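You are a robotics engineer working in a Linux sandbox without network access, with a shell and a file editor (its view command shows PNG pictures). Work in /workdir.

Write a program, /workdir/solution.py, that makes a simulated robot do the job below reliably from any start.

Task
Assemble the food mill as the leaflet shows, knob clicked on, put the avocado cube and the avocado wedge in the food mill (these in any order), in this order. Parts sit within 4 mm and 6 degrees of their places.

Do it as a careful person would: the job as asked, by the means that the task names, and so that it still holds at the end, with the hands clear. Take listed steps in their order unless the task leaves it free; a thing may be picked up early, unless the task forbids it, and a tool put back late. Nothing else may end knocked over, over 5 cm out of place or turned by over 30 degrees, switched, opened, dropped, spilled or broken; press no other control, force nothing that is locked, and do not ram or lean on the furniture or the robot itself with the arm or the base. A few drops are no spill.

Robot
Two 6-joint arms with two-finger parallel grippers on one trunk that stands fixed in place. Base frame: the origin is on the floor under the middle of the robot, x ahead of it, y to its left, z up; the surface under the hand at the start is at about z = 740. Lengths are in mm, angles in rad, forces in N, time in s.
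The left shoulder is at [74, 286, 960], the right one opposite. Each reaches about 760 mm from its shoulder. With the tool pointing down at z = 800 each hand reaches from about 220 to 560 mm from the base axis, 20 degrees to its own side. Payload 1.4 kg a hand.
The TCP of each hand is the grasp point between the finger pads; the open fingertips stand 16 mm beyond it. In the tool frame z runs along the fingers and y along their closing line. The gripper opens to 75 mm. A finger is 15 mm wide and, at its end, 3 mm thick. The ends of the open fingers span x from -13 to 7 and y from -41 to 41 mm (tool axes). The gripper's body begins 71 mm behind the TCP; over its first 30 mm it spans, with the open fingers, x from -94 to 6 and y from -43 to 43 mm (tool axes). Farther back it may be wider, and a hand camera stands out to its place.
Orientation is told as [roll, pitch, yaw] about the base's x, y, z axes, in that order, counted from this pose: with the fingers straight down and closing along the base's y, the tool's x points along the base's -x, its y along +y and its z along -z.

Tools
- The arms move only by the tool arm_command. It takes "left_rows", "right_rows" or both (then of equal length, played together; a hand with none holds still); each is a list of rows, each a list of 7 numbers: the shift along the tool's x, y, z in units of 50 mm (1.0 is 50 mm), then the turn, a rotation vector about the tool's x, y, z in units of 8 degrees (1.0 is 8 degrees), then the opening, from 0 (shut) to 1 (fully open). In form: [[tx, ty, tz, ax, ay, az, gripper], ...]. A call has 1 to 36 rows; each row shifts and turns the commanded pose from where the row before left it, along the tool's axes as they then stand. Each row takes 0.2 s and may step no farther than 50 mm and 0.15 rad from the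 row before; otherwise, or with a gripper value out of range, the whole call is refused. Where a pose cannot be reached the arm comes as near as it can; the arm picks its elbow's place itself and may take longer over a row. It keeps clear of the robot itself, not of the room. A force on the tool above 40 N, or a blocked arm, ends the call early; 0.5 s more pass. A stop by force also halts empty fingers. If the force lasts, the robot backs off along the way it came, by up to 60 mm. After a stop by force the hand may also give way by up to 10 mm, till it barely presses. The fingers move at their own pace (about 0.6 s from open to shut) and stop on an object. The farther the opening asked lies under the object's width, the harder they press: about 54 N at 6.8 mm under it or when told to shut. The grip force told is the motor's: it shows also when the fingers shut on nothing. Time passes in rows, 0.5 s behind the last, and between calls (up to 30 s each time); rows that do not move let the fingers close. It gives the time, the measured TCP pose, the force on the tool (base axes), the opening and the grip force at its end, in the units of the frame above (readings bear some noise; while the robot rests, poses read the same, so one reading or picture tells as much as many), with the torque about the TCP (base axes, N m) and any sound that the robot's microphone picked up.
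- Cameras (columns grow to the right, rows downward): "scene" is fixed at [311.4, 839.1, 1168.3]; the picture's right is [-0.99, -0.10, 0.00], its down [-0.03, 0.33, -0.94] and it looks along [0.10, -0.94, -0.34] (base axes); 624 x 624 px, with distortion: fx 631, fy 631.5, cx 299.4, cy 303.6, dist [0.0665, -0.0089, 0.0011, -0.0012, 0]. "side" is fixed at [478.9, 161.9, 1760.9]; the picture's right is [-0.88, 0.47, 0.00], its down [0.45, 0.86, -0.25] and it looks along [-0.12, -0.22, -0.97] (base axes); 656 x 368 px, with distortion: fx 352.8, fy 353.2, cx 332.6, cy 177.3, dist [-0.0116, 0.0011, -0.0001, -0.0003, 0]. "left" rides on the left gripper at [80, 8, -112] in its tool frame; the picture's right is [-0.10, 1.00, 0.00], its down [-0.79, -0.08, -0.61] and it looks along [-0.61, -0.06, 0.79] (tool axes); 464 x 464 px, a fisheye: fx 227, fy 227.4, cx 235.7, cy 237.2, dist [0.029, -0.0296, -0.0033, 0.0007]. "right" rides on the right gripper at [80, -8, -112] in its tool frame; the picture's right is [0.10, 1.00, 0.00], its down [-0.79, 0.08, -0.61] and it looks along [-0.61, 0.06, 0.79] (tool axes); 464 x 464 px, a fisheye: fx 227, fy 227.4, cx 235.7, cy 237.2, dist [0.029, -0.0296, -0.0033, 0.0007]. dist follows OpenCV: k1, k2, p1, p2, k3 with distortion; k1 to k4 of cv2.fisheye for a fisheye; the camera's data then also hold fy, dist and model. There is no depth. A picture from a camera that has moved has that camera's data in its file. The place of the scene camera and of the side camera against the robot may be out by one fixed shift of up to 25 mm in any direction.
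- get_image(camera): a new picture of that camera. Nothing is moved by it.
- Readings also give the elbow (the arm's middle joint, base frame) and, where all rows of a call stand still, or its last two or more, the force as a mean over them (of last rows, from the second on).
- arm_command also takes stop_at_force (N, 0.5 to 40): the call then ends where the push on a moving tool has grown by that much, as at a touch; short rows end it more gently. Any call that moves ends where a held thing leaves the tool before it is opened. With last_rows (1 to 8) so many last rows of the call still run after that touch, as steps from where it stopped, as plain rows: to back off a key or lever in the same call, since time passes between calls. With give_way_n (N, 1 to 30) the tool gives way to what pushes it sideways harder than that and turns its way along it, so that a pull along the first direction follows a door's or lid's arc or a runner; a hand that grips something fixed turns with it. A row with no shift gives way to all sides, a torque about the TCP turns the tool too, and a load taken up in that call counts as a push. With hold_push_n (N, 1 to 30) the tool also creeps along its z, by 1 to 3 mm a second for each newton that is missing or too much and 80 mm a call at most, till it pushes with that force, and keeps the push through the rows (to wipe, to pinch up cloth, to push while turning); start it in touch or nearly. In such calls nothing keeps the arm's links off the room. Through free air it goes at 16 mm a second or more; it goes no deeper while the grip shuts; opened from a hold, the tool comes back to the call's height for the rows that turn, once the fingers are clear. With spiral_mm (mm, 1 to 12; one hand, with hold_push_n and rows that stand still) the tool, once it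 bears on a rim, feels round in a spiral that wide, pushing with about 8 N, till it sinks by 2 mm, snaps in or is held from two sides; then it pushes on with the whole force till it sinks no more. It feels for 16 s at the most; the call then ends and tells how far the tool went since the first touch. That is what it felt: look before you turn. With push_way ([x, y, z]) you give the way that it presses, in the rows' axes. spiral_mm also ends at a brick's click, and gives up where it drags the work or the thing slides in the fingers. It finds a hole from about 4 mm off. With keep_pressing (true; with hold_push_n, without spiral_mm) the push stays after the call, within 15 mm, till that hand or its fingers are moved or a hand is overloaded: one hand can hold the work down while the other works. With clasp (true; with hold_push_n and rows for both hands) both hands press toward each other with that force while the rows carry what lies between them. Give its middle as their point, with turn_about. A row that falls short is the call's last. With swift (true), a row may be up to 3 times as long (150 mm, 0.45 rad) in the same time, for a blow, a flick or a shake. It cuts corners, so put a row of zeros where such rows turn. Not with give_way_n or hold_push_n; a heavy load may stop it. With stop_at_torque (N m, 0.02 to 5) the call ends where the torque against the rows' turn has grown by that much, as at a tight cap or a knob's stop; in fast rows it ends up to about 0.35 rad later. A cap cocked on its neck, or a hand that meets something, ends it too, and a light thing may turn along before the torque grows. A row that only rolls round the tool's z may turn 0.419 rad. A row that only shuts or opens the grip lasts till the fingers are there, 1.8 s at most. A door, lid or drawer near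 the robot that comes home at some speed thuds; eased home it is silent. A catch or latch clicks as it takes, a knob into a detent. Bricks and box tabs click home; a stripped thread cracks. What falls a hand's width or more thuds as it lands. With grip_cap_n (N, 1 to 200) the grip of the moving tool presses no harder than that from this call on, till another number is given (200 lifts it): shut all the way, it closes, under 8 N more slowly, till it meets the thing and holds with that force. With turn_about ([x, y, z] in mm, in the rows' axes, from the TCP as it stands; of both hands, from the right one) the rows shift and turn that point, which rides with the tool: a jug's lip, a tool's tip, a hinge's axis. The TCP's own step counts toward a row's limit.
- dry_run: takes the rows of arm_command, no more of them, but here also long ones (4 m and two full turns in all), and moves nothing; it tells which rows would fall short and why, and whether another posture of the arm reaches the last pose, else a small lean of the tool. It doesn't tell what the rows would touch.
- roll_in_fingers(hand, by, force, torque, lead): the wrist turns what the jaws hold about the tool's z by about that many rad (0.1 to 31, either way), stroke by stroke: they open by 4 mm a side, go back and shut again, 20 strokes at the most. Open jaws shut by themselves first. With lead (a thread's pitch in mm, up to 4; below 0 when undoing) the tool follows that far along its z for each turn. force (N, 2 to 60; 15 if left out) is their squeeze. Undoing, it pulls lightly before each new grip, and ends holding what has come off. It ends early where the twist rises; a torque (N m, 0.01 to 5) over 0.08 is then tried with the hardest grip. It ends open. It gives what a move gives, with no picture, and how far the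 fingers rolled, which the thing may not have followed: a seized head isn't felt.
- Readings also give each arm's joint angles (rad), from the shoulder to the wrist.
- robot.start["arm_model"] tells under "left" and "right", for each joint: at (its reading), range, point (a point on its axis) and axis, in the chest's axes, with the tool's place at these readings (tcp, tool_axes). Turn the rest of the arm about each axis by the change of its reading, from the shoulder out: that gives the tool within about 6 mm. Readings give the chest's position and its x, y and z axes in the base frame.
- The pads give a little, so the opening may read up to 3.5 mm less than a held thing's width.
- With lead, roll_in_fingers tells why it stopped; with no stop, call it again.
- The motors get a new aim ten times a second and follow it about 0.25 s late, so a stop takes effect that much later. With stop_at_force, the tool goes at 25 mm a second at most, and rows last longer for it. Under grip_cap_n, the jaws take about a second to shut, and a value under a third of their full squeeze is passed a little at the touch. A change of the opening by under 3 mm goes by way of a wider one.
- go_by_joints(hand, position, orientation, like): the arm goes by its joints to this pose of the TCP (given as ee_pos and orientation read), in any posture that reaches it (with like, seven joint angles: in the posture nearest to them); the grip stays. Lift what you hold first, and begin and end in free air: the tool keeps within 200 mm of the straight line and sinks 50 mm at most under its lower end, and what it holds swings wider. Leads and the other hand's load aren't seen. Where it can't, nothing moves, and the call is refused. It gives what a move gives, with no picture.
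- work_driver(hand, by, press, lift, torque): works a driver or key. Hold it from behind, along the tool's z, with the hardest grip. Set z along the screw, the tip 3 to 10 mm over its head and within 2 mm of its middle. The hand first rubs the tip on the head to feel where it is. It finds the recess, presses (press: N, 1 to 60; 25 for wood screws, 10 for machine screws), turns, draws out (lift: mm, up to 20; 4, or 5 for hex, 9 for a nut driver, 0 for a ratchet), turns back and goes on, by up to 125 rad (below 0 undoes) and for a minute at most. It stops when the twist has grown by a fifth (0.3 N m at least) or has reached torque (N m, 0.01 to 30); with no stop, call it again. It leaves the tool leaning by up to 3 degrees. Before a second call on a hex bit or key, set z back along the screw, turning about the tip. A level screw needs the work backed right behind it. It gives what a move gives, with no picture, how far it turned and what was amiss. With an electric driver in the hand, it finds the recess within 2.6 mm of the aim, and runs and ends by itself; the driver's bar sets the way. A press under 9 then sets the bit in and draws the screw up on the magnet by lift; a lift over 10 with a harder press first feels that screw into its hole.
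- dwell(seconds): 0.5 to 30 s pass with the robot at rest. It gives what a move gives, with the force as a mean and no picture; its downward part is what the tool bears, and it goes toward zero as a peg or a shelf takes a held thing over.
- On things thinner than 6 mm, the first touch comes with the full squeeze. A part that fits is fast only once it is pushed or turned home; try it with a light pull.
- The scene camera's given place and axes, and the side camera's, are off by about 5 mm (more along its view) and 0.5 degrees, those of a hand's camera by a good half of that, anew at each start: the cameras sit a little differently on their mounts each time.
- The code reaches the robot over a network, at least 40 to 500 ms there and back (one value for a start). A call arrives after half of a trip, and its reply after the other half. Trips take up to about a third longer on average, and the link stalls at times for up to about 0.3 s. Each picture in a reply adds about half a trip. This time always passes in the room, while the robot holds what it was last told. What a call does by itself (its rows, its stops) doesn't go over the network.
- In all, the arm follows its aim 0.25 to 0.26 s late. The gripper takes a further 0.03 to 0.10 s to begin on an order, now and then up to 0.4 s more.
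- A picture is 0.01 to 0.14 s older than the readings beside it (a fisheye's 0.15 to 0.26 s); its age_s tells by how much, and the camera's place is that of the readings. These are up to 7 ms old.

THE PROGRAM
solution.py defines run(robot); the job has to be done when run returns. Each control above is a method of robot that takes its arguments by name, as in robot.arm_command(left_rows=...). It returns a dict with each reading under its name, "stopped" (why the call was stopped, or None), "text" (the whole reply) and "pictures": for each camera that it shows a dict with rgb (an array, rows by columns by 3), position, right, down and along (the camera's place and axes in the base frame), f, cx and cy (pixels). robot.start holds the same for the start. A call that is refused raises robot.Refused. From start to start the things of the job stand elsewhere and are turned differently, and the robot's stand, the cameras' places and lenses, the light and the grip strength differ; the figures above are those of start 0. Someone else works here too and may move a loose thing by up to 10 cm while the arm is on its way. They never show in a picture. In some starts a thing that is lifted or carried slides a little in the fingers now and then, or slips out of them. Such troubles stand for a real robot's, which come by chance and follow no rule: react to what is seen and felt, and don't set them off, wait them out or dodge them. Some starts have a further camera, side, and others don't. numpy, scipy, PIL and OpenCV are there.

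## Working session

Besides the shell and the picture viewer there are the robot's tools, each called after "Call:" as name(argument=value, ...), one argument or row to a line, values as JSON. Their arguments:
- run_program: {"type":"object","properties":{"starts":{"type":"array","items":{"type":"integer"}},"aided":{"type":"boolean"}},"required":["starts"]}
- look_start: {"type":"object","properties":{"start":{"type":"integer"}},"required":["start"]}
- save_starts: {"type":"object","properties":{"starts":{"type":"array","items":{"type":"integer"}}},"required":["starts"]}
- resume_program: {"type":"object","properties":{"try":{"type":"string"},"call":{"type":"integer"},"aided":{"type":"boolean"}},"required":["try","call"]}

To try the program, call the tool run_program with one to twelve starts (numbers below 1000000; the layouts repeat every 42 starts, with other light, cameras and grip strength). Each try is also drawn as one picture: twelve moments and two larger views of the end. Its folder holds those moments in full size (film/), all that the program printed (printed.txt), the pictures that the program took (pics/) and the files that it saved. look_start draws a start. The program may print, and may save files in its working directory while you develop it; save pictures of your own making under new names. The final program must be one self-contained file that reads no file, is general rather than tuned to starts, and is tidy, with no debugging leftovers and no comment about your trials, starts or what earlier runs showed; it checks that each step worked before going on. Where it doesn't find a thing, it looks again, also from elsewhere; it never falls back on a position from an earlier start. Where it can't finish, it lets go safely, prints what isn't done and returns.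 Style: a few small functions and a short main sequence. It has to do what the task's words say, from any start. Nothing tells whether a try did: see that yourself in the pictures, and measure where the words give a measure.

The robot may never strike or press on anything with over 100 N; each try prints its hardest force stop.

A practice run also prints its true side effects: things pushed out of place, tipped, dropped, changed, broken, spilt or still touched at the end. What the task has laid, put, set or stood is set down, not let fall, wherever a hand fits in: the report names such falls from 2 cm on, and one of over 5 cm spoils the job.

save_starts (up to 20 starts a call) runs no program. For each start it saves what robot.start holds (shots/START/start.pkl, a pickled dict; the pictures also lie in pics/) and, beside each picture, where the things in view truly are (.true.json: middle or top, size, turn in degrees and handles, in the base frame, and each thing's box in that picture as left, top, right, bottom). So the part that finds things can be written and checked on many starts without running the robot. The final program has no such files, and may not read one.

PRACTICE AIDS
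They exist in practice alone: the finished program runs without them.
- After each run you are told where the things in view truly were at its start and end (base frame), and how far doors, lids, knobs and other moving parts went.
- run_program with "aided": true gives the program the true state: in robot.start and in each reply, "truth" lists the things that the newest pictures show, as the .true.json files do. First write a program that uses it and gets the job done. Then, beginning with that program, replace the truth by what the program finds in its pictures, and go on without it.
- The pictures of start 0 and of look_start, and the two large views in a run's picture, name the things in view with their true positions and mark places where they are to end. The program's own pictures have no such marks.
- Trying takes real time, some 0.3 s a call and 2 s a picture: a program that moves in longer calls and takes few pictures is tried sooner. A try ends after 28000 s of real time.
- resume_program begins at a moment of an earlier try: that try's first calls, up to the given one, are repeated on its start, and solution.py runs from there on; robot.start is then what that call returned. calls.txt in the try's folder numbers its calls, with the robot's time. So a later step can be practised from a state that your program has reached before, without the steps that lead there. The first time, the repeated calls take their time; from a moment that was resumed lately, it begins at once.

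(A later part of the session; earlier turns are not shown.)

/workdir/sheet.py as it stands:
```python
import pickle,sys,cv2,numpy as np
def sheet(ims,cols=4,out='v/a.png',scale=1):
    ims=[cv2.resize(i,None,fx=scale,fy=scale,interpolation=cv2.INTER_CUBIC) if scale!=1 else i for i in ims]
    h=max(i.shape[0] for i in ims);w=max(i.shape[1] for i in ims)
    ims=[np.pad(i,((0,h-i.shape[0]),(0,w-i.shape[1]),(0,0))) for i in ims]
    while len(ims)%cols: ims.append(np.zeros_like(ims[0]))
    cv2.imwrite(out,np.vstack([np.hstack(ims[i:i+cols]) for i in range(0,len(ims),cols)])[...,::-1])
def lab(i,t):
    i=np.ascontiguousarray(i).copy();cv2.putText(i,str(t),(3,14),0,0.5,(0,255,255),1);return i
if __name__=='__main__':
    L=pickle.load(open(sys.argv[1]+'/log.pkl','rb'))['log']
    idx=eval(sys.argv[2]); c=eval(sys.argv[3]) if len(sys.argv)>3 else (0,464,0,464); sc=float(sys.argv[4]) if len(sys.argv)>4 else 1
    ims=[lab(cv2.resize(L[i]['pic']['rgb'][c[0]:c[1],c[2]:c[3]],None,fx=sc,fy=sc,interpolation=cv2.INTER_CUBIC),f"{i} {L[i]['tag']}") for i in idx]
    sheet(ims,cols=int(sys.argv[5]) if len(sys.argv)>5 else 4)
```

Call:
run_program(
  starts=[19,21,22,24,26,30,31,32],
  aided=true,
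)

```text
start 19: the program ran to its end; ended at 806 s after 370 calls; force stops 0; side effects: none; picture: runs/035_start19/film.png
truly, at the start (base frame, mm): yellow pudding basin middle [357.0, 73.0, 776.0], turned 88.0 degrees; mill hopper middle [550.0, 237.0, 774.0], turned 95.0 degrees; sieve disc middle [590.0, -42.0, 793.0], turned -83.0 degrees; crank paddle middle [459.0, -75.0, 800.0], turned -12.0 degrees; coil spring middle [245.0, -58.0, 750.0], turned -28.0 degrees; lock knob middle [483.0, 87.0, 749.0], turned -170.0 degrees; avocado cube middle [314.0, -129.0, 756.0], turned 78.0 degrees; food mill top [553.0, 199.0, 765.0], turned 5.0 degrees; avocado wedge middle [319.0, -72.0, 756.0], turned 90.0 degrees; blue tasting dish middle [317.0, -101.0, 744.0], turned 84.0 degrees; oak peg board middle [443.0, -100.0, 757.0], turned -102.0 degrees; condensed milk tin middle [347.0, -325.0, 773.0], turned -90.0 degrees; sprinkles jar middle [432.0, -325.0, 777.0], turned -90.0 degrees; chocolate tub middle [557.0, -247.0, 767.0], turned -90.0 degrees; vanilla bottle middle [510.0, -333.0, 781.0], turned -90.0 degrees; wafer box middle [590.0, -333.0, 780.0], turned -90.0 degrees
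truly, at the end (base frame, mm): yellow pudding basin middle [357.0, 73.0, 776.0], turned 88.0 degrees; mill hopper middle [351.0, 110.0, 810.0], turned 100.0 degrees; sieve disc middle [358.0, 73.0, 833.0], turned -38.0 degrees; crank paddle middle [364.0, 79.0, 834.0], turned 41.0 degrees; coil spring middle [358.0, 75.0, 865.0], turned 1.0 degrees; lock knob middle [358.0, 73.0, 885.0], turned 120.0 degrees; avocado cube middle [354.0, 36.0, 811.0], turned 172.0 degrees; food mill top [358.0, 73.0, 802.0], turned 10.0 degrees; avocado wedge middle [331.0, 74.0, 803.0], turned -170.0 degrees; condensed milk tin middle [347.0, -325.0, 773.0], turned -90.0 degrees; brown carton left bottom flap middle [360.0, -465.0, 748.0], turned to 0.0 degrees (shut 90.0, open 0.0); sprinkles jar middle [432.0, -325.0, 777.0], turned -90.0 degrees; brown carton front bottom flap middle [356.0, -490.0, 742.0], turned to 0.0 degrees (shut 90.0, open 0.0); brown carton left wall middle [450.0, -465.0, 748.0], turned to 2.0 degrees (shut 90.0, open 0.0); brown carton middle [450.0, -490.0, 742.0], turned -90.0 degrees; vanilla bottle middle [510.0, -333.0, 781.0], turned -90.0 degrees
truly, parts that move: brown carton left bottom flap turns from 90 (shut) to 0 (open) degrees: 0 at the start, 0 to 0 on the way, 0 at the end; brown carton front bottom flap turns from 90 (shut) to 0 (open) degrees: 0 at the start, 0 to 0 on the way, 0 at the end; brown carton left wall turns from 90 (shut) to 0 (open) degrees: 2 at the start, 2 to 2 on the way, 2 at the end; brown carton left top flap turns from 90 (shut) to 0 (open) degrees: 0 at the start, 0 to 0 on the way, 0 at the end; brown carton front top flap turns from 90 (shut) to 0 (open) degrees: 0 at the start, 0 to 0 on the way, 0 at the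 end
The mill is assembled and both pieces of avocado are in it.

start 21: the program ran to its end; ended at 715 s after 379 calls; force stops 0; side effects: none; picture: runs/035_start21/film.png
truly, at the start (base frame, mm): yellow pudding basin middle [497.0, -39.0, 776.0], turned -83.0 degrees; mill hopper middle [406.0, 194.0, 774.0], turned 55.0 degrees; sieve disc middle [607.0, -199.0, 793.0], turned -111.0 degrees; crank paddle middle [461.0, -228.0, 800.0], turned 0.0 degrees; coil spring middle [363.0, -85.0, 750.0], turned -110.0 degrees; lock knob middle [317.0, -328.0, 749.0], turned -103.0 degrees; avocado cube middle [330.0, -165.0, 756.0], turned 115.0 degrees; food mill top [384.0, 163.0, 765.0], turned -35.0 degrees; avocado wedge middle [300.0, -115.0, 756.0], turned 127.0 degrees; blue tasting dish middle [315.0, -140.0, 744.0], turned 121.0 degrees; oak peg board middle [451.0, -256.0, 757.0], turned -90.0 degrees; condensed milk tin middle [347.0, -425.0, 773.0], turned -90.0 degrees; sprinkles jar middle [432.0, -425.0, 777.0], turned -90.0 degrees; chocolate tub middle [557.0, -347.0, 767.0], turned -90.0 degrees; vanilla bottle middle [510.0, -433.0, 781.0], turned -90.0 degrees; wafer box middle [590.0, -433.0, 780.0], turned -90.0 degrees
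truly, at the end (base frame, mm): yellow pudding basin middle [497.0, -39.0, 776.0], turned -83.0 degrees; mill hopper middle [528.0, -21.0, 810.0], turned 30.0 degrees; sieve disc middle [495.0, -41.0, 833.0], turned -92.0 degrees; crank paddle middle [500.0, -34.0, 834.0], turned 61.0 degrees; coil spring middle [496.0, -41.0, 865.0], turned -74.0 degrees; lock knob middle [495.0, -41.0, 885.0], turned -17.0 degrees; avocado cube middle [473.0, -64.0, 804.0], turned 135.0 degrees; food mill top [496.0, -40.0, 802.0], turned -60.0 degrees; avocado wedge middle [469.0, -24.0, 799.0], turned 157.0 degrees; condensed milk tin middle [347.0, -425.0, 773.0], turned -90.0 degrees; sprinkles jar middle [432.0, -425.0, 777.0], turned -90.0 degrees; brown carton left bottom flap middle [360.0, -565.0, 748.0], turned to 0.0 degrees (shut 90.0, open 0.0); vanilla bottle middle [510.0, -433.0, 781.0], turned -90.0 degrees; oak peg board middle [449.0, -255.0, 757.0], turned -89.0 degrees; brown carton front bottom flap middle [356.0, -590.0, 742.0], turned to 0.0 degrees (shut 90.0, open 0.0); brown carton left wall middle [450.0, -565.0, 748.0], turned to 2.0 degrees (shut 90.0, open 0.0)
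truly, parts that move: brown carton left bottom flap turns from 90 (shut) to 0 (open) degrees: 0 at the start, 0 to 0 on the way, 0 at the end; brown carton front bottom flap turns from 90 (shut) to 0 (open) degrees: 0 at the start, 0 to 0 on the way, 0 at the end; brown carton left wall turns from 90 (shut) to 0 (open) degrees: 2 at the start, 2 to 2 on the way, 2 at the end; brown carton left top flap turns from 90 (shut) to 0 (open) degrees: 0 at the start, 0 to 0 on the way, 0 at the end
The mill is assembled and both pieces of avocado are in it.

start 22: the program ran to its end; ended at 821 s after 359 calls; force stops 0; side effects: none; picture: runs/035_start22/film.png
truly, at the start (base frame, mm): yellow pudding basin middle [510.0, -53.0, 776.0], turned -87.0 degrees; mill hopper middle [458.0, 142.0, 774.0], turned -176.0 degrees; sieve disc middle [630.0, -190.0, 793.0], turned -90.0 degrees; crank paddle middle [498.0, -218.0, 800.0], turned 15.0 degrees; coil spring middle [392.0, -125.0, 750.0], turned 122.0 degrees; lock knob middle [335.0, -60.0, 749.0], turned 14.0 degrees; avocado cube middle [373.0, -203.0, 756.0], turned -105.0 degrees; food mill top [496.0, 145.0, 765.0], turned 94.0 degrees; avocado wedge middle [364.0, -260.0, 756.0], turned -93.0 degrees; blue tasting dish middle [368.0, -231.0, 744.0], turned -99.0 degrees; condensed milk tin middle [397.0, -425.0, 773.0], turned -90.0 degrees; oak peg board middle [496.0, -248.0, 757.0], turned -75.0 degrees; sprinkles jar middle [482.0, -425.0, 777.0], turned -90.0 degrees; vanilla bottle middle [560.0, -433.0, 781.0], turned -90.0 degrees; chocolate tub middle [607.0, -347.0, 767.0], turned -90.0 degrees; brown carton left bottom flap middle [410.0, -565.0, 748.0], turned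 to 0.0 degrees (shut 90.0, open 0.0)
truly, at the end (base frame, mm): yellow pudding basin middle [511.0, -53.0, 776.0], turned -87.0 degrees; mill hopper middle [492.0, -20.0, 810.0], turned 121.0 degrees; sieve disc middle [511.0, -53.0, 833.0], turned -75.0 degrees; crank paddle middle [517.0, -47.0, 834.0], turned 53.0 degrees; coil spring middle [512.0, -53.0, 865.0], turned 129.0 degrees; lock knob middle [511.0, -53.0, 885.0], turned 44.0 degrees; avocado cube middle [493.0, -33.0, 798.0], turned 160.0 degrees; food mill top [511.0, -53.0, 802.0], turned 31.0 degrees; avocado wedge middle [492.0, -81.0, 807.0], turned -125.0 degrees; condensed milk tin middle [397.0, -425.0, 773.0], turned -90.0 degrees; sprinkles jar middle [482.0, -425.0, 777.0], turned -90.0 degrees; blue tasting dish middle [368.0, -231.0, 744.0], turned -99.0 degrees; brown carton left bottom flap middle [410.0, -565.0, 748.0], turned to 0.0 degrees (shut 90.0, open 0.0); brown carton front bottom flap middle [406.0, -590.0, 742.0], turned to 0.0 degrees (shut 90.0, open 0.0); vanilla bottle middle [560.0, -433.0, 781.0], turned -90.0 degrees; oak peg board middle [493.0, -247.0, 757.0], turned -74.0 degrees
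truly, parts that move: brown carton left bottom flap turns from 90 (shut) to 0 (open) degrees: 0 at the start, 0 to 0 on the way, 0 at the end; brown carton front bottom flap turns from 90 (shut) to 0 (open) degrees: 0 at the start, 0 to 0 on the way, 0 at the end; brown carton left wall turns from 90 (shut) to 0 (open) degrees: 2 at the start, 2 to 2 on the way, 2 at the end
The mill is assembled and both pieces of avocado are in it.

start 24: the program ran to its end; ended at 1079 s after 506 calls; force stops 0; side effects: none; picture: runs/035_start24/film.png
truly, at the start (base frame, mm): yellow pudding basin middle [465.0, 60.0, 776.0], turned -90.0 degrees; mill hopper middle [403.0, 234.0, 774.0], turned -177.0 degrees; sieve disc middle [594.0, -114.0, 793.0], turned -88.0 degrees; crank paddle middle [329.0, 97.0, 767.0], turned 88.0 degrees; coil spring middle [563.0, 39.0, 750.0], turned -113.0 degrees; lock knob middle [464.0, -107.0, 761.0], turned -43.0 degrees; avocado cube middle [330.0, -175.0, 756.0], turned 64.0 degrees; food mill top [440.0, 236.0, 765.0], turned 93.0 degrees; avocado wedge middle [350.0, -121.0, 756.0], turned 76.0 degrees; blue tasting dish middle [340.0, -148.0, 744.0], turned 70.0 degrees; condensed milk tin middle [347.0, -325.0, 773.0], turned -90.0 degrees; oak peg board middle [465.0, -116.0, 757.0], turned -88.0 degrees; sprinkles jar middle [432.0, -325.0, 777.0], turned -90.0 degrees; chocolate tub middle [557.0, -247.0, 767.0], turned -90.0 degrees; vanilla bottle middle [510.0, -333.0, 781.0], turned -90.0 degrees; wafer box middle [590.0, -333.0, 780.0], turned -90.0 degrees
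truly, at the end (base frame, mm): yellow pudding basin middle [465.0, 60.0, 776.0], turned -90.0 degrees; mill hopper middle [465.0, 97.0, 810.0], turned 90.0 degrees; sieve disc middle [465.0, 60.0, 833.0], turned -70.0 degrees; crank paddle middle [471.0, 65.0, 834.0], turned 39.0 degrees; coil spring middle [464.0, 60.0, 865.0], turned -95.0 degrees; lock knob middle [465.0, 60.0, 885.0], turned -79.0 degrees; avocado cube middle [452.0, 85.0, 798.0], turned 43.0 degrees; food mill top [465.0, 59.0, 802.0], turned 0.0 degrees; avocado wedge middle [439.0, 47.0, 805.0], turned 35.0 degrees; condensed milk tin middle [347.0, -325.0, 773.0], turned -90.0 degrees; brown carton left bottom flap middle [360.0, -465.0, 748.0], turned to 0.0 degrees (shut 90.0, open 0.0); sprinkles jar middle [432.0, -325.0, 777.0], turned -90.0 degrees; brown carton front bottom flap middle [356.0, -490.0, 742.0], turned to 0.0 degrees (shut 90.0, open 0.0); brown carton left wall middle [450.0, -465.0, 748.0], turned to 2.0 degrees (shut 90.0, open 0.0); brown carton middle [450.0, -490.0, 742.0], turned -90.0 degrees; vanilla bottle middle [510.0, -333.0, 781.0], turned -90.0 degrees
truly, parts that move: brown carton left bottom flap turns from 90 (shut) to 0 (open) degrees: 0 at the start, 0 to 0 on the way, 0 at the end; brown carton front bottom flap turns from 90 (shut) to 0 (open) degrees: 0 at the start, 0 to 0 on the way, 0 at the end; brown carton left wall turns from 90 (shut) to 0 (open) degrees: 2 at the start, 2 to 2 on the way, 2 at the end; brown carton left top flap turns from 90 (shut) to 0 (open) degrees: 0 at the start, 0 to 0 on the way, 0 at the end; brown carton front top flap turns from 90 (shut) to 0 (open) degrees: 0 at the start, 0 to 0 on the way, 0 at the end
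Trouble: the hopper is not where it was.
Trouble: the left arm stopped: stopped in row 13 (left hand): the held thing left the tool; the commanded pose is now the measured one.
The mill is assembled and both pieces of avocado are in it.

start 26: the program ran to its end; ended at 736 s after 379 calls; force stops 0; side effects: none; picture: runs/035_start26/film.png
truly, at the start (base frame, mm): yellow pudding basin middle [503.0, 19.0, 776.0], turned -91.0 degrees; mill hopper middle [436.0, 208.0, 774.0], turned -178.0 degrees; sieve disc middle [607.0, -128.0, 793.0], turned -77.0 degrees; crank paddle middle [442.0, -173.0, 800.0], turned 15.0 degrees; coil spring middle [476.0, -315.0, 750.0], turned -104.0 degrees; lock knob middle [321.0, -130.0, 749.0], turned 55.0 degrees; avocado cube middle [352.0, -23.0, 756.0], turned 75.0 degrees; food mill top [474.0, 209.0, 765.0], turned 92.0 degrees; avocado wedge middle [361.0, 34.0, 756.0], turned 87.0 degrees; blue tasting dish middle [356.0, 5.0, 744.0], turned 81.0 degrees; oak peg board middle [439.0, -202.0, 757.0], turned -75.0 degrees; condensed milk tin middle [347.0, -375.0, 773.0], turned -90.0 degrees; sprinkles jar middle [432.0, -375.0, 777.0], turned -90.0 degrees; chocolate tub middle [557.0, -297.0, 767.0], turned -90.0 degrees; vanilla bottle middle [510.0, -383.0, 781.0], turned -90.0 degrees; wafer box middle [590.0, -383.0, 780.0], turned -90.0 degrees
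truly, at the end (base frame, mm): yellow pudding basin middle [503.0, 19.0, 776.0], turned -91.0 degrees; mill hopper middle [489.0, 54.0, 810.0], turned 110.0 degrees; sieve disc middle [503.0, 19.0, 833.0], turned -55.0 degrees; crank paddle middle [508.0, 25.0, 834.0], turned 54.0 degrees; coil spring middle [502.0, 19.0, 865.0], turned -13.0 degrees; lock knob middle [503.0, 19.0, 885.0], turned 81.0 degrees; avocado cube middle [505.0, -15.0, 811.0], turned 76.0 degrees; food mill top [502.0, 18.0, 802.0], turned 20.0 degrees; avocado wedge middle [475.0, 20.0, 802.0], turned 178.0 degrees; condensed milk tin middle [347.0, -375.0, 773.0], turned -90.0 degrees; sprinkles jar middle [432.0, -375.0, 777.0], turned -90.0 degrees; brown carton left bottom flap middle [360.0, -515.0, 748.0], turned to 0.0 degrees (shut 90.0, open 0.0); brown carton front bottom flap middle [356.0, -540.0, 742.0], turned to 0.0 degrees (shut 90.0, open 0.0); vanilla bottle middle [510.0, -383.0, 781.0], turned -90.0 degrees; brown carton left wall middle [450.0, -515.0, 748.0], turned to 2.0 degrees (shut 90.0, open 0.0); brown carton middle [450.0, -540.0, 742.0], turned -90.0 degrees
truly, parts that move: brown carton left bottom flap turns from 90 (shut) to 0 (open) degrees: 0 at the start, 0 to 0 on the way, 0 at the end; brown carton front bottom flap turns from 90 (shut) to 0 (open) degrees: 0 at the start, 0 to 0 on the way, 0 at the end; brown carton left wall turns from 90 (shut) to 0 (open) degrees: 2 at the start, 2 to 2 on the way, 2 at the end; brown carton left top flap turns from 90 (shut) to 0 (open) degrees: 0 at the start, 0 to 0 on the way, 0 at the end
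The mill is assembled and both pieces of avocado are in it.

start 30: the program ran to its end; ended at 712 s after 394 calls; force stops 0; side effects: none; picture: runs/035_start30/film.png
truly, at the start (base frame, mm): yellow pudding basin middle [520.0, 11.0, 776.0], turned -6.0 degrees; mill hopper middle [410.0, 320.0, 774.0], turned 73.0 degrees; sieve disc middle [580.0, -150.0, 793.0], turned -79.0 degrees; crank paddle middle [315.0, 14.0, 767.0], turned -114.0 degrees; coil spring middle [248.0, -242.0, 750.0], turned -155.0 degrees; lock knob middle [344.0, -294.0, 749.0], turned -166.0 degrees; avocado cube middle [329.0, -71.0, 756.0], turned 71.0 degrees; food mill top [398.0, 284.0, 765.0], turned -17.0 degrees; avocado wedge middle [342.0, -14.0, 756.0], turned 83.0 degrees; blue tasting dish middle [336.0, -43.0, 744.0], turned 77.0 degrees; oak peg board middle [450.0, -172.0, 757.0], turned -90.0 degrees; condensed milk tin middle [347.0, -375.0, 773.0], turned -90.0 degrees; sprinkles jar middle [432.0, -375.0, 777.0], turned -90.0 degrees; chocolate tub middle [557.0, -297.0, 767.0], turned -90.0 degrees; vanilla bottle middle [510.0, -383.0, 781.0], turned -90.0 degrees; wafer box middle [590.0, -383.0, 780.0], turned -90.0 degrees
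truly, at the end (base frame, mm): yellow pudding basin middle [520.0, 11.0, 776.0], turned -6.0 degrees; mill hopper middle [497.0, -18.0, 810.0], turned -128.0 degrees; sieve disc middle [522.0, 12.0, 833.0], turned -68.0 degrees; crank paddle middle [530.0, 10.0, 834.0], turned -10.0 degrees; coil spring middle [522.0, 12.0, 865.0], turned -113.0 degrees; lock knob middle [522.0, 12.0, 885.0], turned -83.0 degrees; avocado cube middle [501.0, 36.0, 803.0], turned 45.0 degrees; food mill top [521.0, 12.0, 802.0], turned 142.0 degrees; avocado wedge middle [499.0, -8.0, 813.0], turned 37.0 degrees; condensed milk tin middle [347.0, -375.0, 773.0], turned -90.0 degrees; sprinkles jar middle [432.0, -375.0, 777.0], turned -90.0 degrees; brown carton left bottom flap middle [360.0, -515.0, 748.0], turned to 0.0 degrees (shut 90.0, open 0.0); brown carton front bottom flap middle [356.0, -540.0, 742.0], turned to 0.0 degrees (shut 90.0, open 0.0); vanilla bottle middle [510.0, -383.0, 781.0], turned -90.0 degrees; brown carton left wall middle [450.0, -515.0, 748.0], turned to 2.0 degrees (shut 90.0, open 0.0); brown carton middle [450.0, -540.0, 742.0], turned -90.0 degrees
truly, parts that move: brown carton left bottom flap turns from 90 (shut) to 0 (open) degrees: 0 at the start, 0 to 0 on the way, 0 at the end; brown carton front bottom flap turns from 90 (shut) to 0 (open) degrees: 0 at the start, 0 to 0 on the way, 0 at the end; brown carton left wall turns from 90 (shut) to 0 (open) degrees: 2 at the start, 2 to 2 on the way, 2 at the end; brown carton left top flap turns from 90 (shut) to 0 (open) degrees: 0 at the start, 0 to 0 on the way, 0 at the end
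The mill is assembled and both pieces of avocado are in it.

start 31: the program ran to its end; ended at 1078 s after 518 calls; force stops 1, the hardest at 46 N; side effects: avocado wedge was let fall 3 cm into its place; picture: runs/035_start31/film.png
truly, at the start (base frame, mm): yellow pudding basin middle [319.0, 31.0, 776.0], turned -1.0 degrees; mill hopper middle [396.0, 210.0, 774.0], turned 7.0 degrees; sieve disc middle [580.0, -141.0, 793.0], turned -91.0 degrees; crank paddle middle [319.0, -255.0, 767.0], turned 3.0 degrees; coil spring middle [462.0, -206.0, 762.0], turned 160.0 degrees; lock knob middle [440.0, -61.0, 749.0], turned 155.0 degrees; avocado cube middle [553.0, 42.0, 756.0], turned -157.0 degrees; food mill top [358.0, 205.0, 765.0], turned -83.0 degrees; avocado wedge middle [503.0, 13.0, 756.0], turned -145.0 degrees; oak peg board middle [453.0, -209.0, 757.0], turned -98.0 degrees; condensed milk tin middle [347.0, -375.0, 773.0], turned -90.0 degrees; blue tasting dish middle [528.0, 28.0, 744.0], turned -151.0 degrees; sprinkles jar middle [432.0, -375.0, 777.0], turned -90.0 degrees; chocolate tub middle [557.0, -297.0, 767.0], turned -90.0 degrees; vanilla bottle middle [510.0, -383.0, 781.0], turned -90.0 degrees; wafer box middle [590.0, -383.0, 780.0], turned -90.0 degrees
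truly, at the end (base frame, mm): yellow pudding basin middle [320.0, 32.0, 776.0], turned -2.0 degrees; mill hopper middle [295.0, 4.0, 810.0], turned -131.0 degrees; sieve disc middle [319.0, 32.0, 833.0], turned -18.0 degrees; crank paddle middle [318.0, 40.0, 834.0], turned 90.0 degrees; coil spring middle [317.0, 32.0, 865.0], turned 122.0 degrees; lock knob middle [319.0, 32.0, 885.0], turned 174.0 degrees; avocado cube middle [322.0, -1.0, 807.0], turned -171.0 degrees; food mill top [320.0, 32.0, 802.0], turned 139.0 degrees; avocado wedge middle [352.0, 53.0, 804.0], turned -148.0 degrees; condensed milk tin middle [347.0, -375.0, 773.0], turned -90.0 degrees; sprinkles jar middle [432.0, -375.0, 777.0], turned -90.0 degrees; brown carton left bottom flap middle [360.0, -515.0, 748.0], turned to 0.0 degrees (shut 90.0, open 0.0); brown carton front bottom flap middle [356.0, -540.0, 742.0], turned to 0.0 degrees (shut 90.0, open 0.0); vanilla bottle middle [510.0, -383.0, 781.0], turned -90.0 degrees; brown carton left wall middle [450.0, -515.0, 748.0], turned to 2.0 degrees (shut 90.0, open 0.0); brown carton middle [450.0, -540.0, 742.0], turned -90.0 degrees
truly, parts that move: brown carton left bottom flap turns from 90 (shut) to 0 (open) degrees: 0 at the start, 0 to 0 on the way, 0 at the end; brown carton front bottom flap turns from 90 (shut) to 0 (open) degrees: 0 at the start, 0 to 0 on the way, 0 at the end; brown carton left wall turns from 90 (shut) to 0 (open) degrees: 2 at the start, 2 to 2 on the way, 2 at the end; brown carton left top flap turns from 90 (shut) to 0 (open) degrees: 0 at the start, 0 to 0 on the way, 0 at the end
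Trouble: the left arm stopped: stopped in row 14 (left hand): the force on the tool passed its limit at 46 N (the readings are from after the stop) (hand on the other arm); the commanded pose is now the measured one.
Trouble: the avocado cube is not where it was.
Trouble: the avocado cube is not where it was.
The mill is assembled and both pieces of avocado are in it.

start 32: the program ran to its end; ended at 650 s after 360 calls; force stops 0; side effects: none; picture: runs/035_start32/film.png
truly, at the start (base frame, mm): yellow pudding basin middle [358.0, 19.0, 776.0], turned 106.0 degrees; mill hopper middle [478.0, 269.0, 774.0], turned 97.0 degrees; sieve disc middle [568.0, -16.0, 793.0], turned -87.0 degrees; crank paddle middle [532.0, -138.0, 800.0], turned 0.0 degrees; coil spring middle [482.0, 25.0, 750.0], turned 43.0 degrees; lock knob middle [481.0, -295.0, 749.0], turned 82.0 degrees; avocado cube middle [372.0, -176.0, 756.0], turned -120.0 degrees; food mill top [483.0, 232.0, 765.0], turned 7.0 degrees; avocado wedge middle [348.0, -229.0, 756.0], turned -108.0 degrees; blue tasting dish middle [360.0, -202.0, 744.0], turned -114.0 degrees; condensed milk tin middle [347.0, -375.0, 773.0], turned -90.0 degrees; sprinkles jar middle [432.0, -375.0, 777.0], turned -90.0 degrees; oak peg board middle [522.0, -166.0, 757.0], turned -90.0 degrees; chocolate tub middle [557.0, -297.0, 767.0], turned -90.0 degrees; vanilla bottle middle [510.0, -383.0, 781.0], turned -90.0 degrees; wafer box middle [590.0, -383.0, 780.0], turned -90.0 degrees
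truly, at the end (base frame, mm): yellow pudding basin middle [358.0, 19.0, 776.0], turned 106.0 degrees; mill hopper middle [320.0, 20.0, 810.0], turned 179.0 degrees; sieve disc middle [359.0, 19.0, 833.0], turned -105.0 degrees; crank paddle middle [366.0, 24.0, 834.0], turned 40.0 degrees; coil spring middle [360.0, 20.0, 865.0], turned -53.0 degrees; lock knob middle [359.0, 19.0, 885.0], turned 107.0 degrees; avocado cube middle [333.0, 32.0, 801.0], turned -108.0 degrees; food mill top [358.0, 19.0, 802.0], turned 89.0 degrees; avocado wedge middle [333.0, -7.0, 806.0], turned -135.0 degrees; condensed milk tin middle [347.0, -375.0, 773.0], turned -90.0 degrees; sprinkles jar middle [432.0, -375.0, 777.0], turned -90.0 degrees; brown carton left bottom flap middle [360.0, -515.0, 748.0], turned to 0.0 degrees (shut 90.0, open 0.0); brown carton front bottom flap middle [356.0, -540.0, 742.0], turned to 0.0 degrees (shut 90.0, open 0.0); vanilla bottle middle [510.0, -383.0, 781.0], turned -90.0 degrees; brown carton left wall middle [450.0, -515.0, 748.0], turned to 2.0 degrees (shut 90.0, open 0.0); brown carton middle [450.0, -540.0, 742.0], turned -90.0 degrees
truly, parts that move: brown carton left bottom flap turns from 90 (shut) to 0 (open) degrees: 0 at the start, 0 to 0 on the way, 0 at the end; brown carton front bottom flap turns from 90 (shut) to 0 (open) degrees: 0 at the start, 0 to 0 on the way, 0 at the end; brown carton left wall turns from 90 (shut) to 0 (open) degrees: 2 at the start, 2 to 2 on the way, 2 at the end; brown carton left top flap turns from 90 (shut) to 0 (open) degrees: 0 at the start, 0 to 0 on the way, 0 at the end
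The mill is assembled and both pieces of avocado are in it.
```

```bash
cd /workdir; cat lg.sh sm.sh; grep -n -E 'STOPPED|==== DO|PRINT|MOVED' runs/035_start31/log.txt | cut -c1-220
```

```text
#!/bin/bash
# lg.sh RUN [from] [to] : condensed log between call numbers
awk -v a=${2:-0} -v b=${3:-99999} '{n=substr($1,2)+0} $1!~/^\[/ || (n>=a && n<=b)' runs/$1/log.txt | sed 's/  */ /g; s/\[ /[/g' | cut -c1-${W:-200}
#!/bin/bash
# sm.sh RUN... : short summary
for r in "$@"; do for d in runs/${r}*; do echo "## $d"; W=${W:-130} ./lg.sh $(basename $d) | grep -E 'GRIP|GOAL rest|SITS|LOWER|GREEN|PRINT|TEXT|STOP|DRY|Error|NONE|MOVED' | sed -E 's/ q\[[^]]*\]//; s/ [0-9]+s\]/]/' | awk '/GRIP|PRINT/{printf "\n"} {printf "%s ", $0}' ; echo; done; done
16:[44 95s] ==== DO hopper
58:[89 203s] ==== DO disc
100:[131 266s] STOPPED stopped in row 14 (left hand): the force on the tool passed its limit at 46 N (the readings are from after the stop) (hand on the other arm); the commanded pose is now the measured one
102:[131 266s] PRINT Trouble: the left arm stopped: stopped in row 14 (left hand): the force on the tool passed its limit at 46 N (the readings are from after the stop) (hand on the other arm); the commanded pose is now 
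118:[175 365s] ==== DO paddle
165:[224 473s] ==== DO spring
206:[267 538s] ==== DO knob
246:[308 605s] ==== DO avocado wedge
283:[346 672s] MOVED avocado wedge [ -7.   9. -33.]
291:[356 701s] ==== DO avocado cube
302:[365 718s] PRINT Trouble: the avocado cube is not where it was.
312:[409 817s] ==== DO avocado cube
323:[418 861s] PRINT Trouble: the avocado cube is not where it was.
333:[462 959s] ==== DO avocado cube
387:[518 1078s] PRINT The mill is assembled and both pieces of avocado are in it.
```

View /workdir/runs/035_start31/film.png

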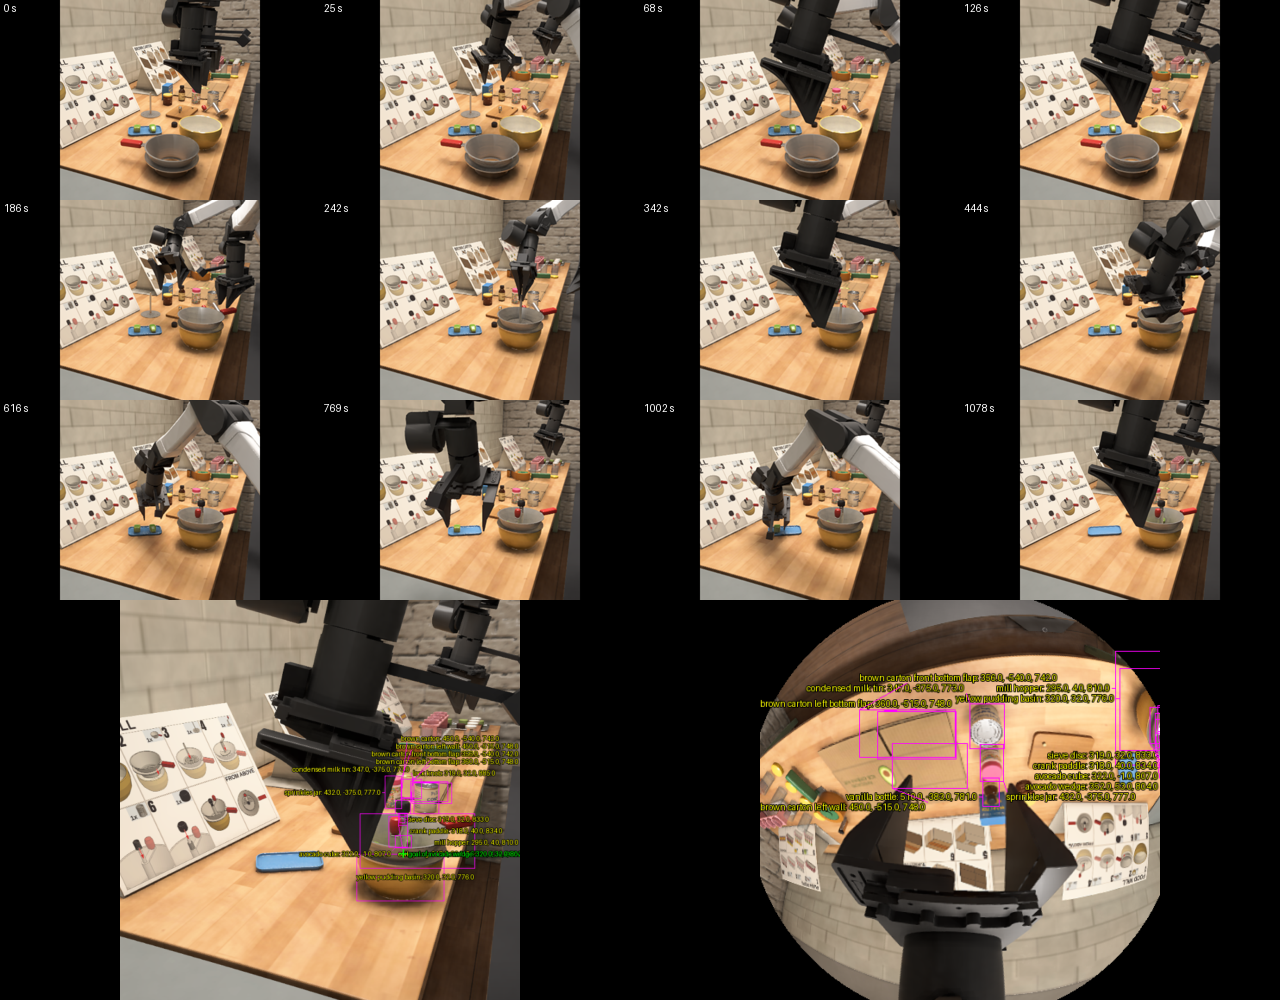

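```bash
cd /workdir; W=230 ./lg.sh 035_start31 100 135; echo ...; W=230 ./lg.sh 035_start31 308 365;
```

```text
[100 220s] shift [-1.6 -0.4 -9. ] z840.6 lag[-2.3 -0.4 -6.1] F[-1.1 -0. -2.2] w6.7
[101 222s] shift [-3.6 -1.2 -5.4] z845.3 lag[-5.9 -1.7 -11.2] F[-1. -0. -2.1] w6.7
[102 223s] shift [0.6 0.4 1. ] z856.2 lag[-5.2 -1.3 -10.3] F[0.3 0.5 -2.1] w6.7
[102 223s] GOAL mill [337.7 28.2 783.4] h90 p35 q[0.8 0.4 1.8 0.5 1.1 -0.7] 0.1
[104 230s] approach True right [337.7 22.8 880. ] off [0. -3.1 -0.3] trunk 127
[105 230s] DRY left hand would fall short: row 13, 14, 15, 16, 17, 18, 19 (row 13: the arm would meet the other arm; short by 22.0 mm a
[107 236s] WATCHER [166.5 -18.3 926.3] q[1.6 0. 2.3 0.4 2.5 0.4] room 52
[109 236s] best_move basin [-1.5 1.5 0. ] 0deg
[109 236s] best_move disc [0. -0. 0.] 0deg
[109 236s] o12 disc moved [-0.7 2.2 -0.8] drift [-0.6 0.9 -0.3] [1.2 0.6 -2.5] tilt0.5 rel[-4.6 -7.3 60.4] dis0.76(308)/0.83(208) hop0.68(913)/0.62(559) T[316. 25. 889.] y-17 t1
[110 241s] shift [3.5 2.1 -2.5] z918.0 lag[-1.3 -3.5 -0.3] F[0.3 -0.2 0.1] w6.7
[111 242s] shift [0.3 -0.1 -2.5] z906.9 lag[-1. -3.7 -2.8] F[1.8 1.2 0.1] w6.7
[113 242s] o13 disc moved [0. -0.7 0.6] drift [0.1 -0.7 0.7] [0. -0.2 -0. ] tilt0.5 rel[0. -2.6 31.8] dis0.72(303)/0.73(126) hop0.64(964)/0.61(557) T[320. 30. 860.] y-18 t1
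[114 245s] shift [1. 1.2 2.4] z906.0 lag[-0.3 -3.4 -0.8] F[1.1 0.6 0.9] w6.7
[115 246s] shift [-0.6 -0.2 -0.3] z899.2 lag[-0.9 -3.6 -1.1] F[0.6 0.2 0.3] w6.7
[117 246s] o14 disc moved [0.1 -0. 0.3] drift [0.2 -0.2 0.2] [0. 0. -0.] tilt0.3 rel[-1.1 -1.4 23.6] dis0.63(292)/0.63(98) hop0.60(944)/0.61(557) T[319. 31. 851.] y-17 t0
[119 246s] best_move basin [0. 0. 0.] 0deg
[119 246s] best_move disc [-0. 0. -0.] 0deg
[119 246s] o15 disc moved [0.5 1.2 -0.3] drift [0.4 1.1 -0.4] [-0.5 0.7 -0.7] tilt0.5 rel[-1.1 -1.4 23.8] dis0.63(289)/0.66(96) hop0.59(943)/0.65(554) T[319. 31. 851.] y-17 t0
[120 252s] shift [0.1 0.8 0.6] z894.7 lag[-1.5 -3.7 -0.8] F[-0.7 -1. 0.4] w6.7
[121 253s] shift [0.4 0.4 -1.4] z887.4 lag[-1.2 -3.4 -2.2] F[1.5 1.4 0.5] w6.7
[122 254s] shift [0.8 0.6 1.8] z885.4 lag[-0.3 -2.8 -0.3] F[-0.1 -0.4 0.7] w6.7
[123 256s] shift [0.6 0.3 2.8] z881.1 lag[0.2 -2.5 2.4] F[1. 1.1 3.3] w6.7
[125 256s] o16 disc moved [-1.1 0.7 0.3] drift [-1.2 0.6 0.3] [0.1 -0.1 0.1] tilt0.1 rel[-0.7 0.1 5.8] dis0.54(224)/0.51(62) hop0.53(1063)/0.65(551) T[319. 33. 833.] y-17 t0
[125 256s] LOWER 0.8
[126 258s] fingers 18.9 0.0N
[127 260s] shift [-1.1 0.2 -5.1] z886.3 lag[-0.5 -1.9 -4.7] F[-0.3 -0.4 -2.3] w18.9
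[128 262s] shift [-0.5 0.2 0. ] z919.5 lag[-0.7 -1.3 -4.8] F[-0.5 0. -1.5] w18.9
[130 262s] o17 disc moved [-0.1 0.1 -0.3] drift [0.8 0.2 -0.5] [0. -0. -0.1] tilt0.2 rel[-0.8 0.1 5.6] dis0.52(246)/0.64(82) hop0.59(1038)/0.63(554) T[319. 33. 833.] y-17 t0
[130 262s] SITS True [-0.9 0.2 0.6]
[131 266s] STOPPED stopped in row 14 (left hand): the force on the tool passed its limit at 46 N (the readings are from after the stop) (hand on the other arm); the commanded pose is now the measured one
[131 266s] TEXT stopped in row 14 (left hand): the force on the tool passed its limit at 46 N (the readings are from after the stop) (hand on the other arm); the commanded pose is now the measured one
[131 266s] PRINT Trouble: the left arm stopped: stopped in row 14 (left hand): the force on the tool passed its limit at 46 N (the readings are from after the stop) (hand on the other arm); the commanded pose is now the measured o
[133 272s] travel left [290. 400. 1000.] off [12.5 -29.9 1.4] 5.8deg
[134 274s] fingers 74.8 0.1N
...
[308 605s] fingers 74.7 0.2N
[308 605s] ==== DO avocado wedge
[308 605s] GRIP avocado wedge left h-56 p30 q[0.5 0.9 1.3 0.4 1.3 -0.4] 3.8
[310 613s] approach True left [514.1 21.3 765.7] off [1.1 0.7 3.3] trunk 258
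[311 613s] best_move avocado wedge [0. 0. 0.] 0deg
[311 613s] o41 avocado wedge moved [-0.2 0.7 -0.6] drift tilt0.0 z741.8 avo0.74(87) T[503. 13. 756.] y-145 t0
[312 616s] shift [1.1 -0.9 0.9] z808.0 lag[2.3 0. 4.4] F[0.9 0.2 1.7] w59.7
[313 618s] shift [0.3 0.3 0.3] z787.4 lag[2.5 0.4 4.7] F[0.2 0.2 1.2] w59.7
[314 618s] o42 avocado wedge moved [0.3 0.3 -0.3] drift [0.3 0.4 -0.1] tilt0.0 z741.5 avo0.72(87)/0.54(97) T[503. 13. 756.] y-145 t0
[315 620s] shift [-1.6 0.3 -1.1] z771.6 lag[1. 0.6 4.1] F[-0.7 0.6 0.7] w59.7
[316 621s] shift [-1.1 0.3 1.8] z766.6 lag[-0.1 0.9 6.1] F[-4.3 2.2 2.3] w59.8
[317 621s] o43 avocado wedge moved [0.1 0.1 -0.2] drift [0.1 0.2 -0.1] [0. 0.1 -0.1] tilt0.0 z741.3 avo0.75(87)/0.54(97)/0.43(99) T[503. 13. 756.] y-145 t0
[318 627s] fingers 23.7 10.6N
[319 628s] shift [-2.8 1.3 -8.9] z763.8 lag[-2.5 1.4 -6.6] F[0.7 -0.6 -1.9] w23.7
[320 630s] shift [-0.1 0.6 1. ] z774.7 lag[-2.6 2. -5.7] F[0.8 -0.5 -1.8] w23.7
[321 631s] shift [-0. 0.1 -0.9] z783.9 lag[-2.6 2.1 -6.6] F[-0.1 -0. -1.6] w23.7
[321 631s] GOAL mill [371.4 43.5 823.3] h-59 p22 q[0.6 0.5 1.7 0.7 1.2 -0.5] 4.9
[323 638s] approach True left [372.3 52.8 845.6] off [2.7 0.4 -2.2] trunk 161
[325 645s] WATCHER [210.2 18.7 907.3] q[1.3 0.3 1.8 0.9 1.8 -0.9] room 49
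[327 645s] best_move basin [0. 0. 0.] 0deg
[327 645s] best_move avocado wedge [-0.7 0.6 -1.9] 0deg
[327 645s] o44 avocado wedge moved [-1.4 -1.2 -1.4] drift [-1.2 -1. -0.3] [-0.4 -0. 0.1] tilt15.0 rel[38.8 14.3 141.5] avo0.13(71)/0.05(39) kno0.69(66)/0.58(69) T[362. 46. 941.] y-152 t15
[328 650s] shift [-0.4 1.6 0.1] z941.6 lag[1.5 1.8 -2. ] F[2.5 -1.1 0.7] w23.7
[329 652s] shift [-0. 0.2 4. ] z934.5 lag[1.4 2. 2. ] F[1.2 -0.3 1.4] w23.7
[331 652s] o45 avocado wedge moved [-0.1 0.2 0.1] drift [-0.3 0.4 -0.1] [-0.1 -0. 0. ] tilt14.8 rel[36.7 12.1 126.3] avo0.06(69)/0.00(48) kno0.69(71)/0.57(69) T[360. 44. 925.] y-153 t15
[332 654s] shift [-0.3 -0.2 -0.4] z923.9 lag[1.1 1.5 1.9] F[0.3 0.5 1.2] w23.7
[333 656s] shift [0.3 -0.2 0.4] z920.6 lag[1.4 1.3 2.3] F[-0. 0.1 0.9] w23.7
[335 656s] o46 avocado wedge moved [0.3 -0.4 0.9] drift [-0.1 0.1 0.2] [-0. 0. 0.1] tilt15.0 rel[37.1 11.3 113.6] avo0.10(68)/0.03(53) kno0.69(74)/0.61(69) T[360. 43. 912.] y-153 t15
[336 659s] shift [0.8 -0.7 -0.3] z910.0 lag[2. 0.5 2.4] F[0.6 0. 0.6] w23.7
[337 660s] shift [-0.6 -0.1 -0.9] z900.1 lag[1.3 0.5 1.5] F[0.6 0.1 0.7] w23.7
[338 662s] shift [-0.7 -0.3 1.5] z893.2 lag[0.6 0.3 2.9] F[0.7 -0.5 0.7] w23.7
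[339 663s] shift [-0.3 0.4 -0.9] z881.6 lag[0.2 0.7 2.2] F[0.1 -0.2 1.4] w23.7
[340 664s] shift [0.7 -0.6 -0.1] z873.1 lag[0.8 0.1 2.2] F[1.3 -0.7 1.1] w23.7
[341 666s] shift [-0.6 -0.5 0.9] z864.9 lag[0.1 -0.3 3.1] F[0.3 0.3 0.7] w23.7
[342 667s] shift [-0.5 -0.1 0.2] z854.9 lag[-0.5 -0.4 3.2] F[0.6 -0.2 1.1] w23.7
[343 668s] shift [0.7 -0.6 -0.4] z845.1 lag[0.2 -0.9 2.9] F[0.4 0.3 1. ] w23.7
[345 668s] o47 avocado wedge moved [-0.1 0.2 2.2] drift [-0.7 0.8 0.7] [-0.1 -0. -0. ] tilt15.0 rel[37.4 11.6 39.9] avo0.11(67)/0.36(38) kno0.41(55)/0.24(69) T[359. 44. 837.] y-153 t15
[345 668s] LOWER 0.0
[346 672s] MOVED avocado wedge [-7. 9. -33.]
[346 672s] fingers 35.5 0.0N
[347 673s] shift [-2.4 1.4 -5.4] z851.0 lag[-2.4 0.9 -3.8] F[-0.2 0.2 -1.6] w35.5
[348 675s] shift [0.4 -0. 0.6] z882.0 lag[-1.6 0.7 -3.4] F[0.3 0.5 -1.3] w35.5
[350 684s] fingers 74.7 0.0N
[352 691s] fingers 74.8 0.1N
[354 695s] GREEN True [371.2 48.1 803. ] T[352. 53. 804.] y-148 t36
[356 701s] fingers 74.8 0.1N
[356 701s] ==== DO avocado cube
[356 701s] GRIP avocado cube right h24 p40 q[0.6 1.1 1.1 0.2 1.7 0.1] 0.9
[358 710s] approach True right [565.6 37.6 764.9] off [-0.4 0.8 1.9] trunk 258
[359 710s] best_move avocado cube [0. 0. 0.] 0deg
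[359 710s] o48 avocado cube moved [-0.5 0.2 -0.2] drift tilt0.0 z742.4 avo0.58(92) T[554. 42. 756.] y-157 t0
[360 713s] shift [0.6 -0.4 -1.8] z804.9 lag[-0.3 -0.3 -0.3] F[-0.9 -1. 0.7] w45.6
[361 714s] shift [1.7 0.9 1.9] z788.6 lag[1.3 0.5 1.6] F[0.8 0.2 1.3] w45.6
[362 714s] o49 avocado cube moved [-0.6 0.1 0.6] drift [-0. 0.2 0.1] tilt0.0 z743.1 avo0.57(93)/0.27(104) T[554. 42. 756.] y-157 t0
[363 716s] shift [-0. -0.1 -0.6] z772.7 lag[0.5 -0.1 1. ] F[-1.3 -1.4 1.3] w45.6
[364 718s] shift [0.4 0. -0.1] z765.2 lag[0.8 -0. 0.9] F[0.3 0.1 1.2] w45.6
[365 718s] o50 avocado cube moved [0.2 0.2 -0.3] drift [-0.1 0.2 -0. ] [-0. -0.1 -0.1] tilt0.0 z742.8 avo0.58(92)/0.27(103)/0.20(106) T[554. 42. 756.] y-157 t0
[365 718s] PRINT Trouble: the avocado cube is not where it was.
```

```bash
cd /workdir; W=230 ./lg.sh 035_start31 365 520 | grep -v -E 'shift|find (basin|hopper|disc|paddle|dish|board|knob|spring)'
```

```text
[365 718s] o50 avocado cube moved [0.2 0.2 -0.3] drift [-0.1 0.2 -0. ] [-0. -0.1 -0.1] tilt0.0 z742.8 avo0.58(92)/0.27(103)/0.20(106) T[554. 42. 756.] y-157 t0
[365 718s] PRINT Trouble: the avocado cube is not where it was.
[368 724s] fingers 74.8 0.0N
[372 735s] fingers 74.5 0.1N
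[391 776s] fingers 74.8 0.0N
[409 817s] fingers 74.5 0.1N
[409 817s] find avocado cube 0.77 [571.9 40.4 753.9] t0 T[554. 42. 756.] y-157 t0
[409 817s] knob tilt 0 0.00 -0.05
[409 817s] ==== DO avocado cube
[409 817s] GRIP avocado cube right h22 p40 q[0.6 1.1 1.1 0.2 1.7 0.2] 0.8
[411 853s] approach True right [565.9 37.9 764.5] off [-0.1 0.3 5.1] trunk 257
[412 853s] best_move avocado cube [0. 0. 0.] 0deg
[412 853s] o51 avocado cube moved [-0.2 0.1 -0. ] drift tilt0.0 z742.3 avo0.63(91) T[554. 42. 756.] y-157 t0
[415 857s] o52 avocado cube moved [-0.5 0.1 0.4] drift [-0.1 0.3 0.1] tilt0.0 z742.6 avo0.62(91)/0.29(102) T[554. 42. 756.] y-157 t0
[418 861s] o53 avocado cube moved [-2. -1.3 2.1] drift [0.1 -0.1 0.1] [0.2 -0.1 0.2] tilt0.0 z744.7 avo0.61(93)/0.28(105)/0.12(108) T[554. 42. 756.] y-157 t0
[418 861s] PRINT Trouble: the avocado cube is not where it was.
[421 867s] fingers 74.8 0.0N
[425 878s] fingers 74.7 0.0N
[444 919s] fingers 74.8 0.0N
[462 959s] fingers 74.7 0.1N
[462 959s] find avocado cube 0.79 [571.8 40.4 754.1] t0 T[554. 42. 756.] y-157 t0
[462 959s] knob tilt 0 0.00 -0.49
[462 959s] ==== DO avocado cube
[462 959s] GRIP avocado cube left h-67 p40 q[0.4 1.1 1.2 0.4 1.1 -0.7] 1.3
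[464 994s] approach True left [569.3 46.4 764.7] off [2. 1.6 4.1] trunk 332
[465 994s] best_move avocado cube [0. 0. 0.] 0deg
[465 994s] o54 avocado cube moved [0.2 0.4 -0.3] drift tilt0.0 z742.2 avo0.67(87) T[554. 42. 756.] y-157 t0
[468 999s] o55 avocado cube moved [-0.7 0.6 0.9] drift [-0.4 -0.3 0.2] tilt0.0 z743.1 avo0.66(88)/0.43(99) T[554. 42. 756.] y-157 t0
[471 1002s] o56 avocado cube moved [0.2 -0.3 -0.3] drift [0. 0. 0.] [0.2 0.1 -0.1] tilt0.0 z742.8 avo0.67(88)/0.42(99)/0.30(100) T[554. 42. 756.] y-157 t0
[472 1006s] fingers 23.9 13.3N
[475 1010s] GOAL mill [342.4 2.2 805.3] h-82 p8 q[0.9 0.7 1.5 0.8 1.5 -0.6] 0.8
[477 1017s] approach True left [342.4 -1. 825.5] off [2. 1.5 1.8] trunk 116
[478 1017s] DRY right hand would fall short: row 13, 14, 15, 16, 17, 18, 19, 20, 21, 22, 23, 24, 25, 26 (row 13: the arm would meet the 
[479 1017s] DRY right hand would fall short: row 14, 15, 16, 17, 18, 19, 20, 21, 22, 23, 24, 25 (row 14: the arm would meet the other ar
[480 1017s] DRY right hand would fall short: row 12, 13, 14, 15, 16, 17, 18, 19, 20, 21, 22 (row 12: the arm would meet the other arm; s
[481 1017s] DRY right hand would fall short: row 14, 15, 16, 17, 18, 19, 20, 21, 22, 23, 24, 25 (row 14: the arm would meet the other ar
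[482 1017s] DRY right hand would fall short: row 14, 15, 16, 17, 18, 19, 20, 21, 22, 23, 24 (row 14: the arm would meet the other arm; s
[483 1017s] DRY right hand would fall short: row 13, 14, 15, 16, 17, 18, 19, 20, 21, 22, 23, 24 (row 13: the arm would meet the other ar
[484 1017s] DRY right hand would fall short: row 14, 15, 16, 17, 18, 19, 20, 21, 22, 23, 24 (row 14: the arm would meet the other arm; s
[485 1017s] DRY right hand would fall short: row 12, 13, 14, 15, 16, 17, 18, 19, 20, 21, 22, 23 (row 12: the arm would meet the other ar
[486 1017s] DRY right hand would fall short: row 13, 14, 15, 16, 17, 18, 19, 20, 21, 22, 23, 24, 25 (row 13: the arm would meet the othe
[487 1017s] DRY right hand would fall short: row 23 (row 23: the arm would meet the robot's body; short by 18.0 mm and 0.07 rad; no clea
[487 1017s] WATCHER [291.1 -400. 1000.9] q[-0.4 -0.1 1.9 1.2 1.6 -0.1] room 225
[489 1017s] best_move basin [0. 0. 0.] 0deg
[489 1017s] best_move avocado cube [0. -0. 0.] 0deg
[489 1017s] o57 avocado cube moved [-0.3 0.1 0.6] drift [-0.2 -0.2 0.7] [-0.1 0.3 0.3] tilt31.7 rel[10.9 -25.6 130.5] avo0.28(56)/0.00(0) kno0.55(78)/0.00(0) T[330. 0. 922.] y-171 t32
[493 1026s] o58 avocado cube moved [-0.6 -0.5 -0.3] drift [-0.6 -0.5 -0.3] [0. 0. 0.] tilt31.9 rel[5.6 -29. 102.2] avo0.27(55)/0.00(0) kno0.52(94)/0.00(0) T[325. -3. 895.] y-171 t32
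[497 1030s] o59 avocado cube moved [-0.4 0.2 -0.3] drift [-0.4 0.3 -0.4] [-0. 0. -0.] tilt31.7 rel[5.6 -29. 93.6] avo0.25(55)/0.00(0) kno0.44(100)/0.00(0) T[325. -3. 886.] y-172 t32
[507 1042s] o60 avocado cube moved [-0.4 0.8 0.5] drift [-0.3 0.7 0.5] [-0. -0. -0.] tilt31.7 rel[7.6 -29.3 21.4] avo0.15(16)/0.00(0) kno0.66(25)/0.00(0) T[327. -4. 814.] y-171 t31
[507 1042s] LOWER -0.1
[508 1045s] fingers 35.7 0.1N
[512 1052s] fingers 74.7 0.0N
[514 1060s] fingers 74.6 0.0N
[516 1068s] GREEN True [336. -6.9 803.3] T[322. -1. 807.] y-171 t10
[518 1078s] fingers 74.6 0.2N
[518 1078s] PRINT The mill is assembled and both pieces of avocado are in it.
```

```bash
cd /workdir; cat sh.py; python3 sh.py 035_start31 49 50 53 44 47 3
```

```text
import sys,cv2,numpy as np
from sheet import sheet
run=sys.argv[1];idx=eval(sys.argv[2]);cols=int(sys.argv[3]) if len(sys.argv)>3 else 2;sc=float(sys.argv[4]) if len(sys.argv)>4 else 1
sheet([cv2.imread(f'runs/{run}/o{i:03d}.jpg')[...,::-1] for i in idx],cols,scale=sc)Traceback (most recent call last):
  File "/workdir/sh.py", line 4, in <module>
    sheet([cv2.imread(f'runs/{run}/o{i:03d}.jpg')[...,::-1] for i in idx],cols,scale=sc)
                                                                     ^^^
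TypeError: 'int' object is not iterable
```

```bash
cd /workdir; python3 sh.py 035_start31 [50,53,44,47] 2 0.8
```

```text
(no output)
```

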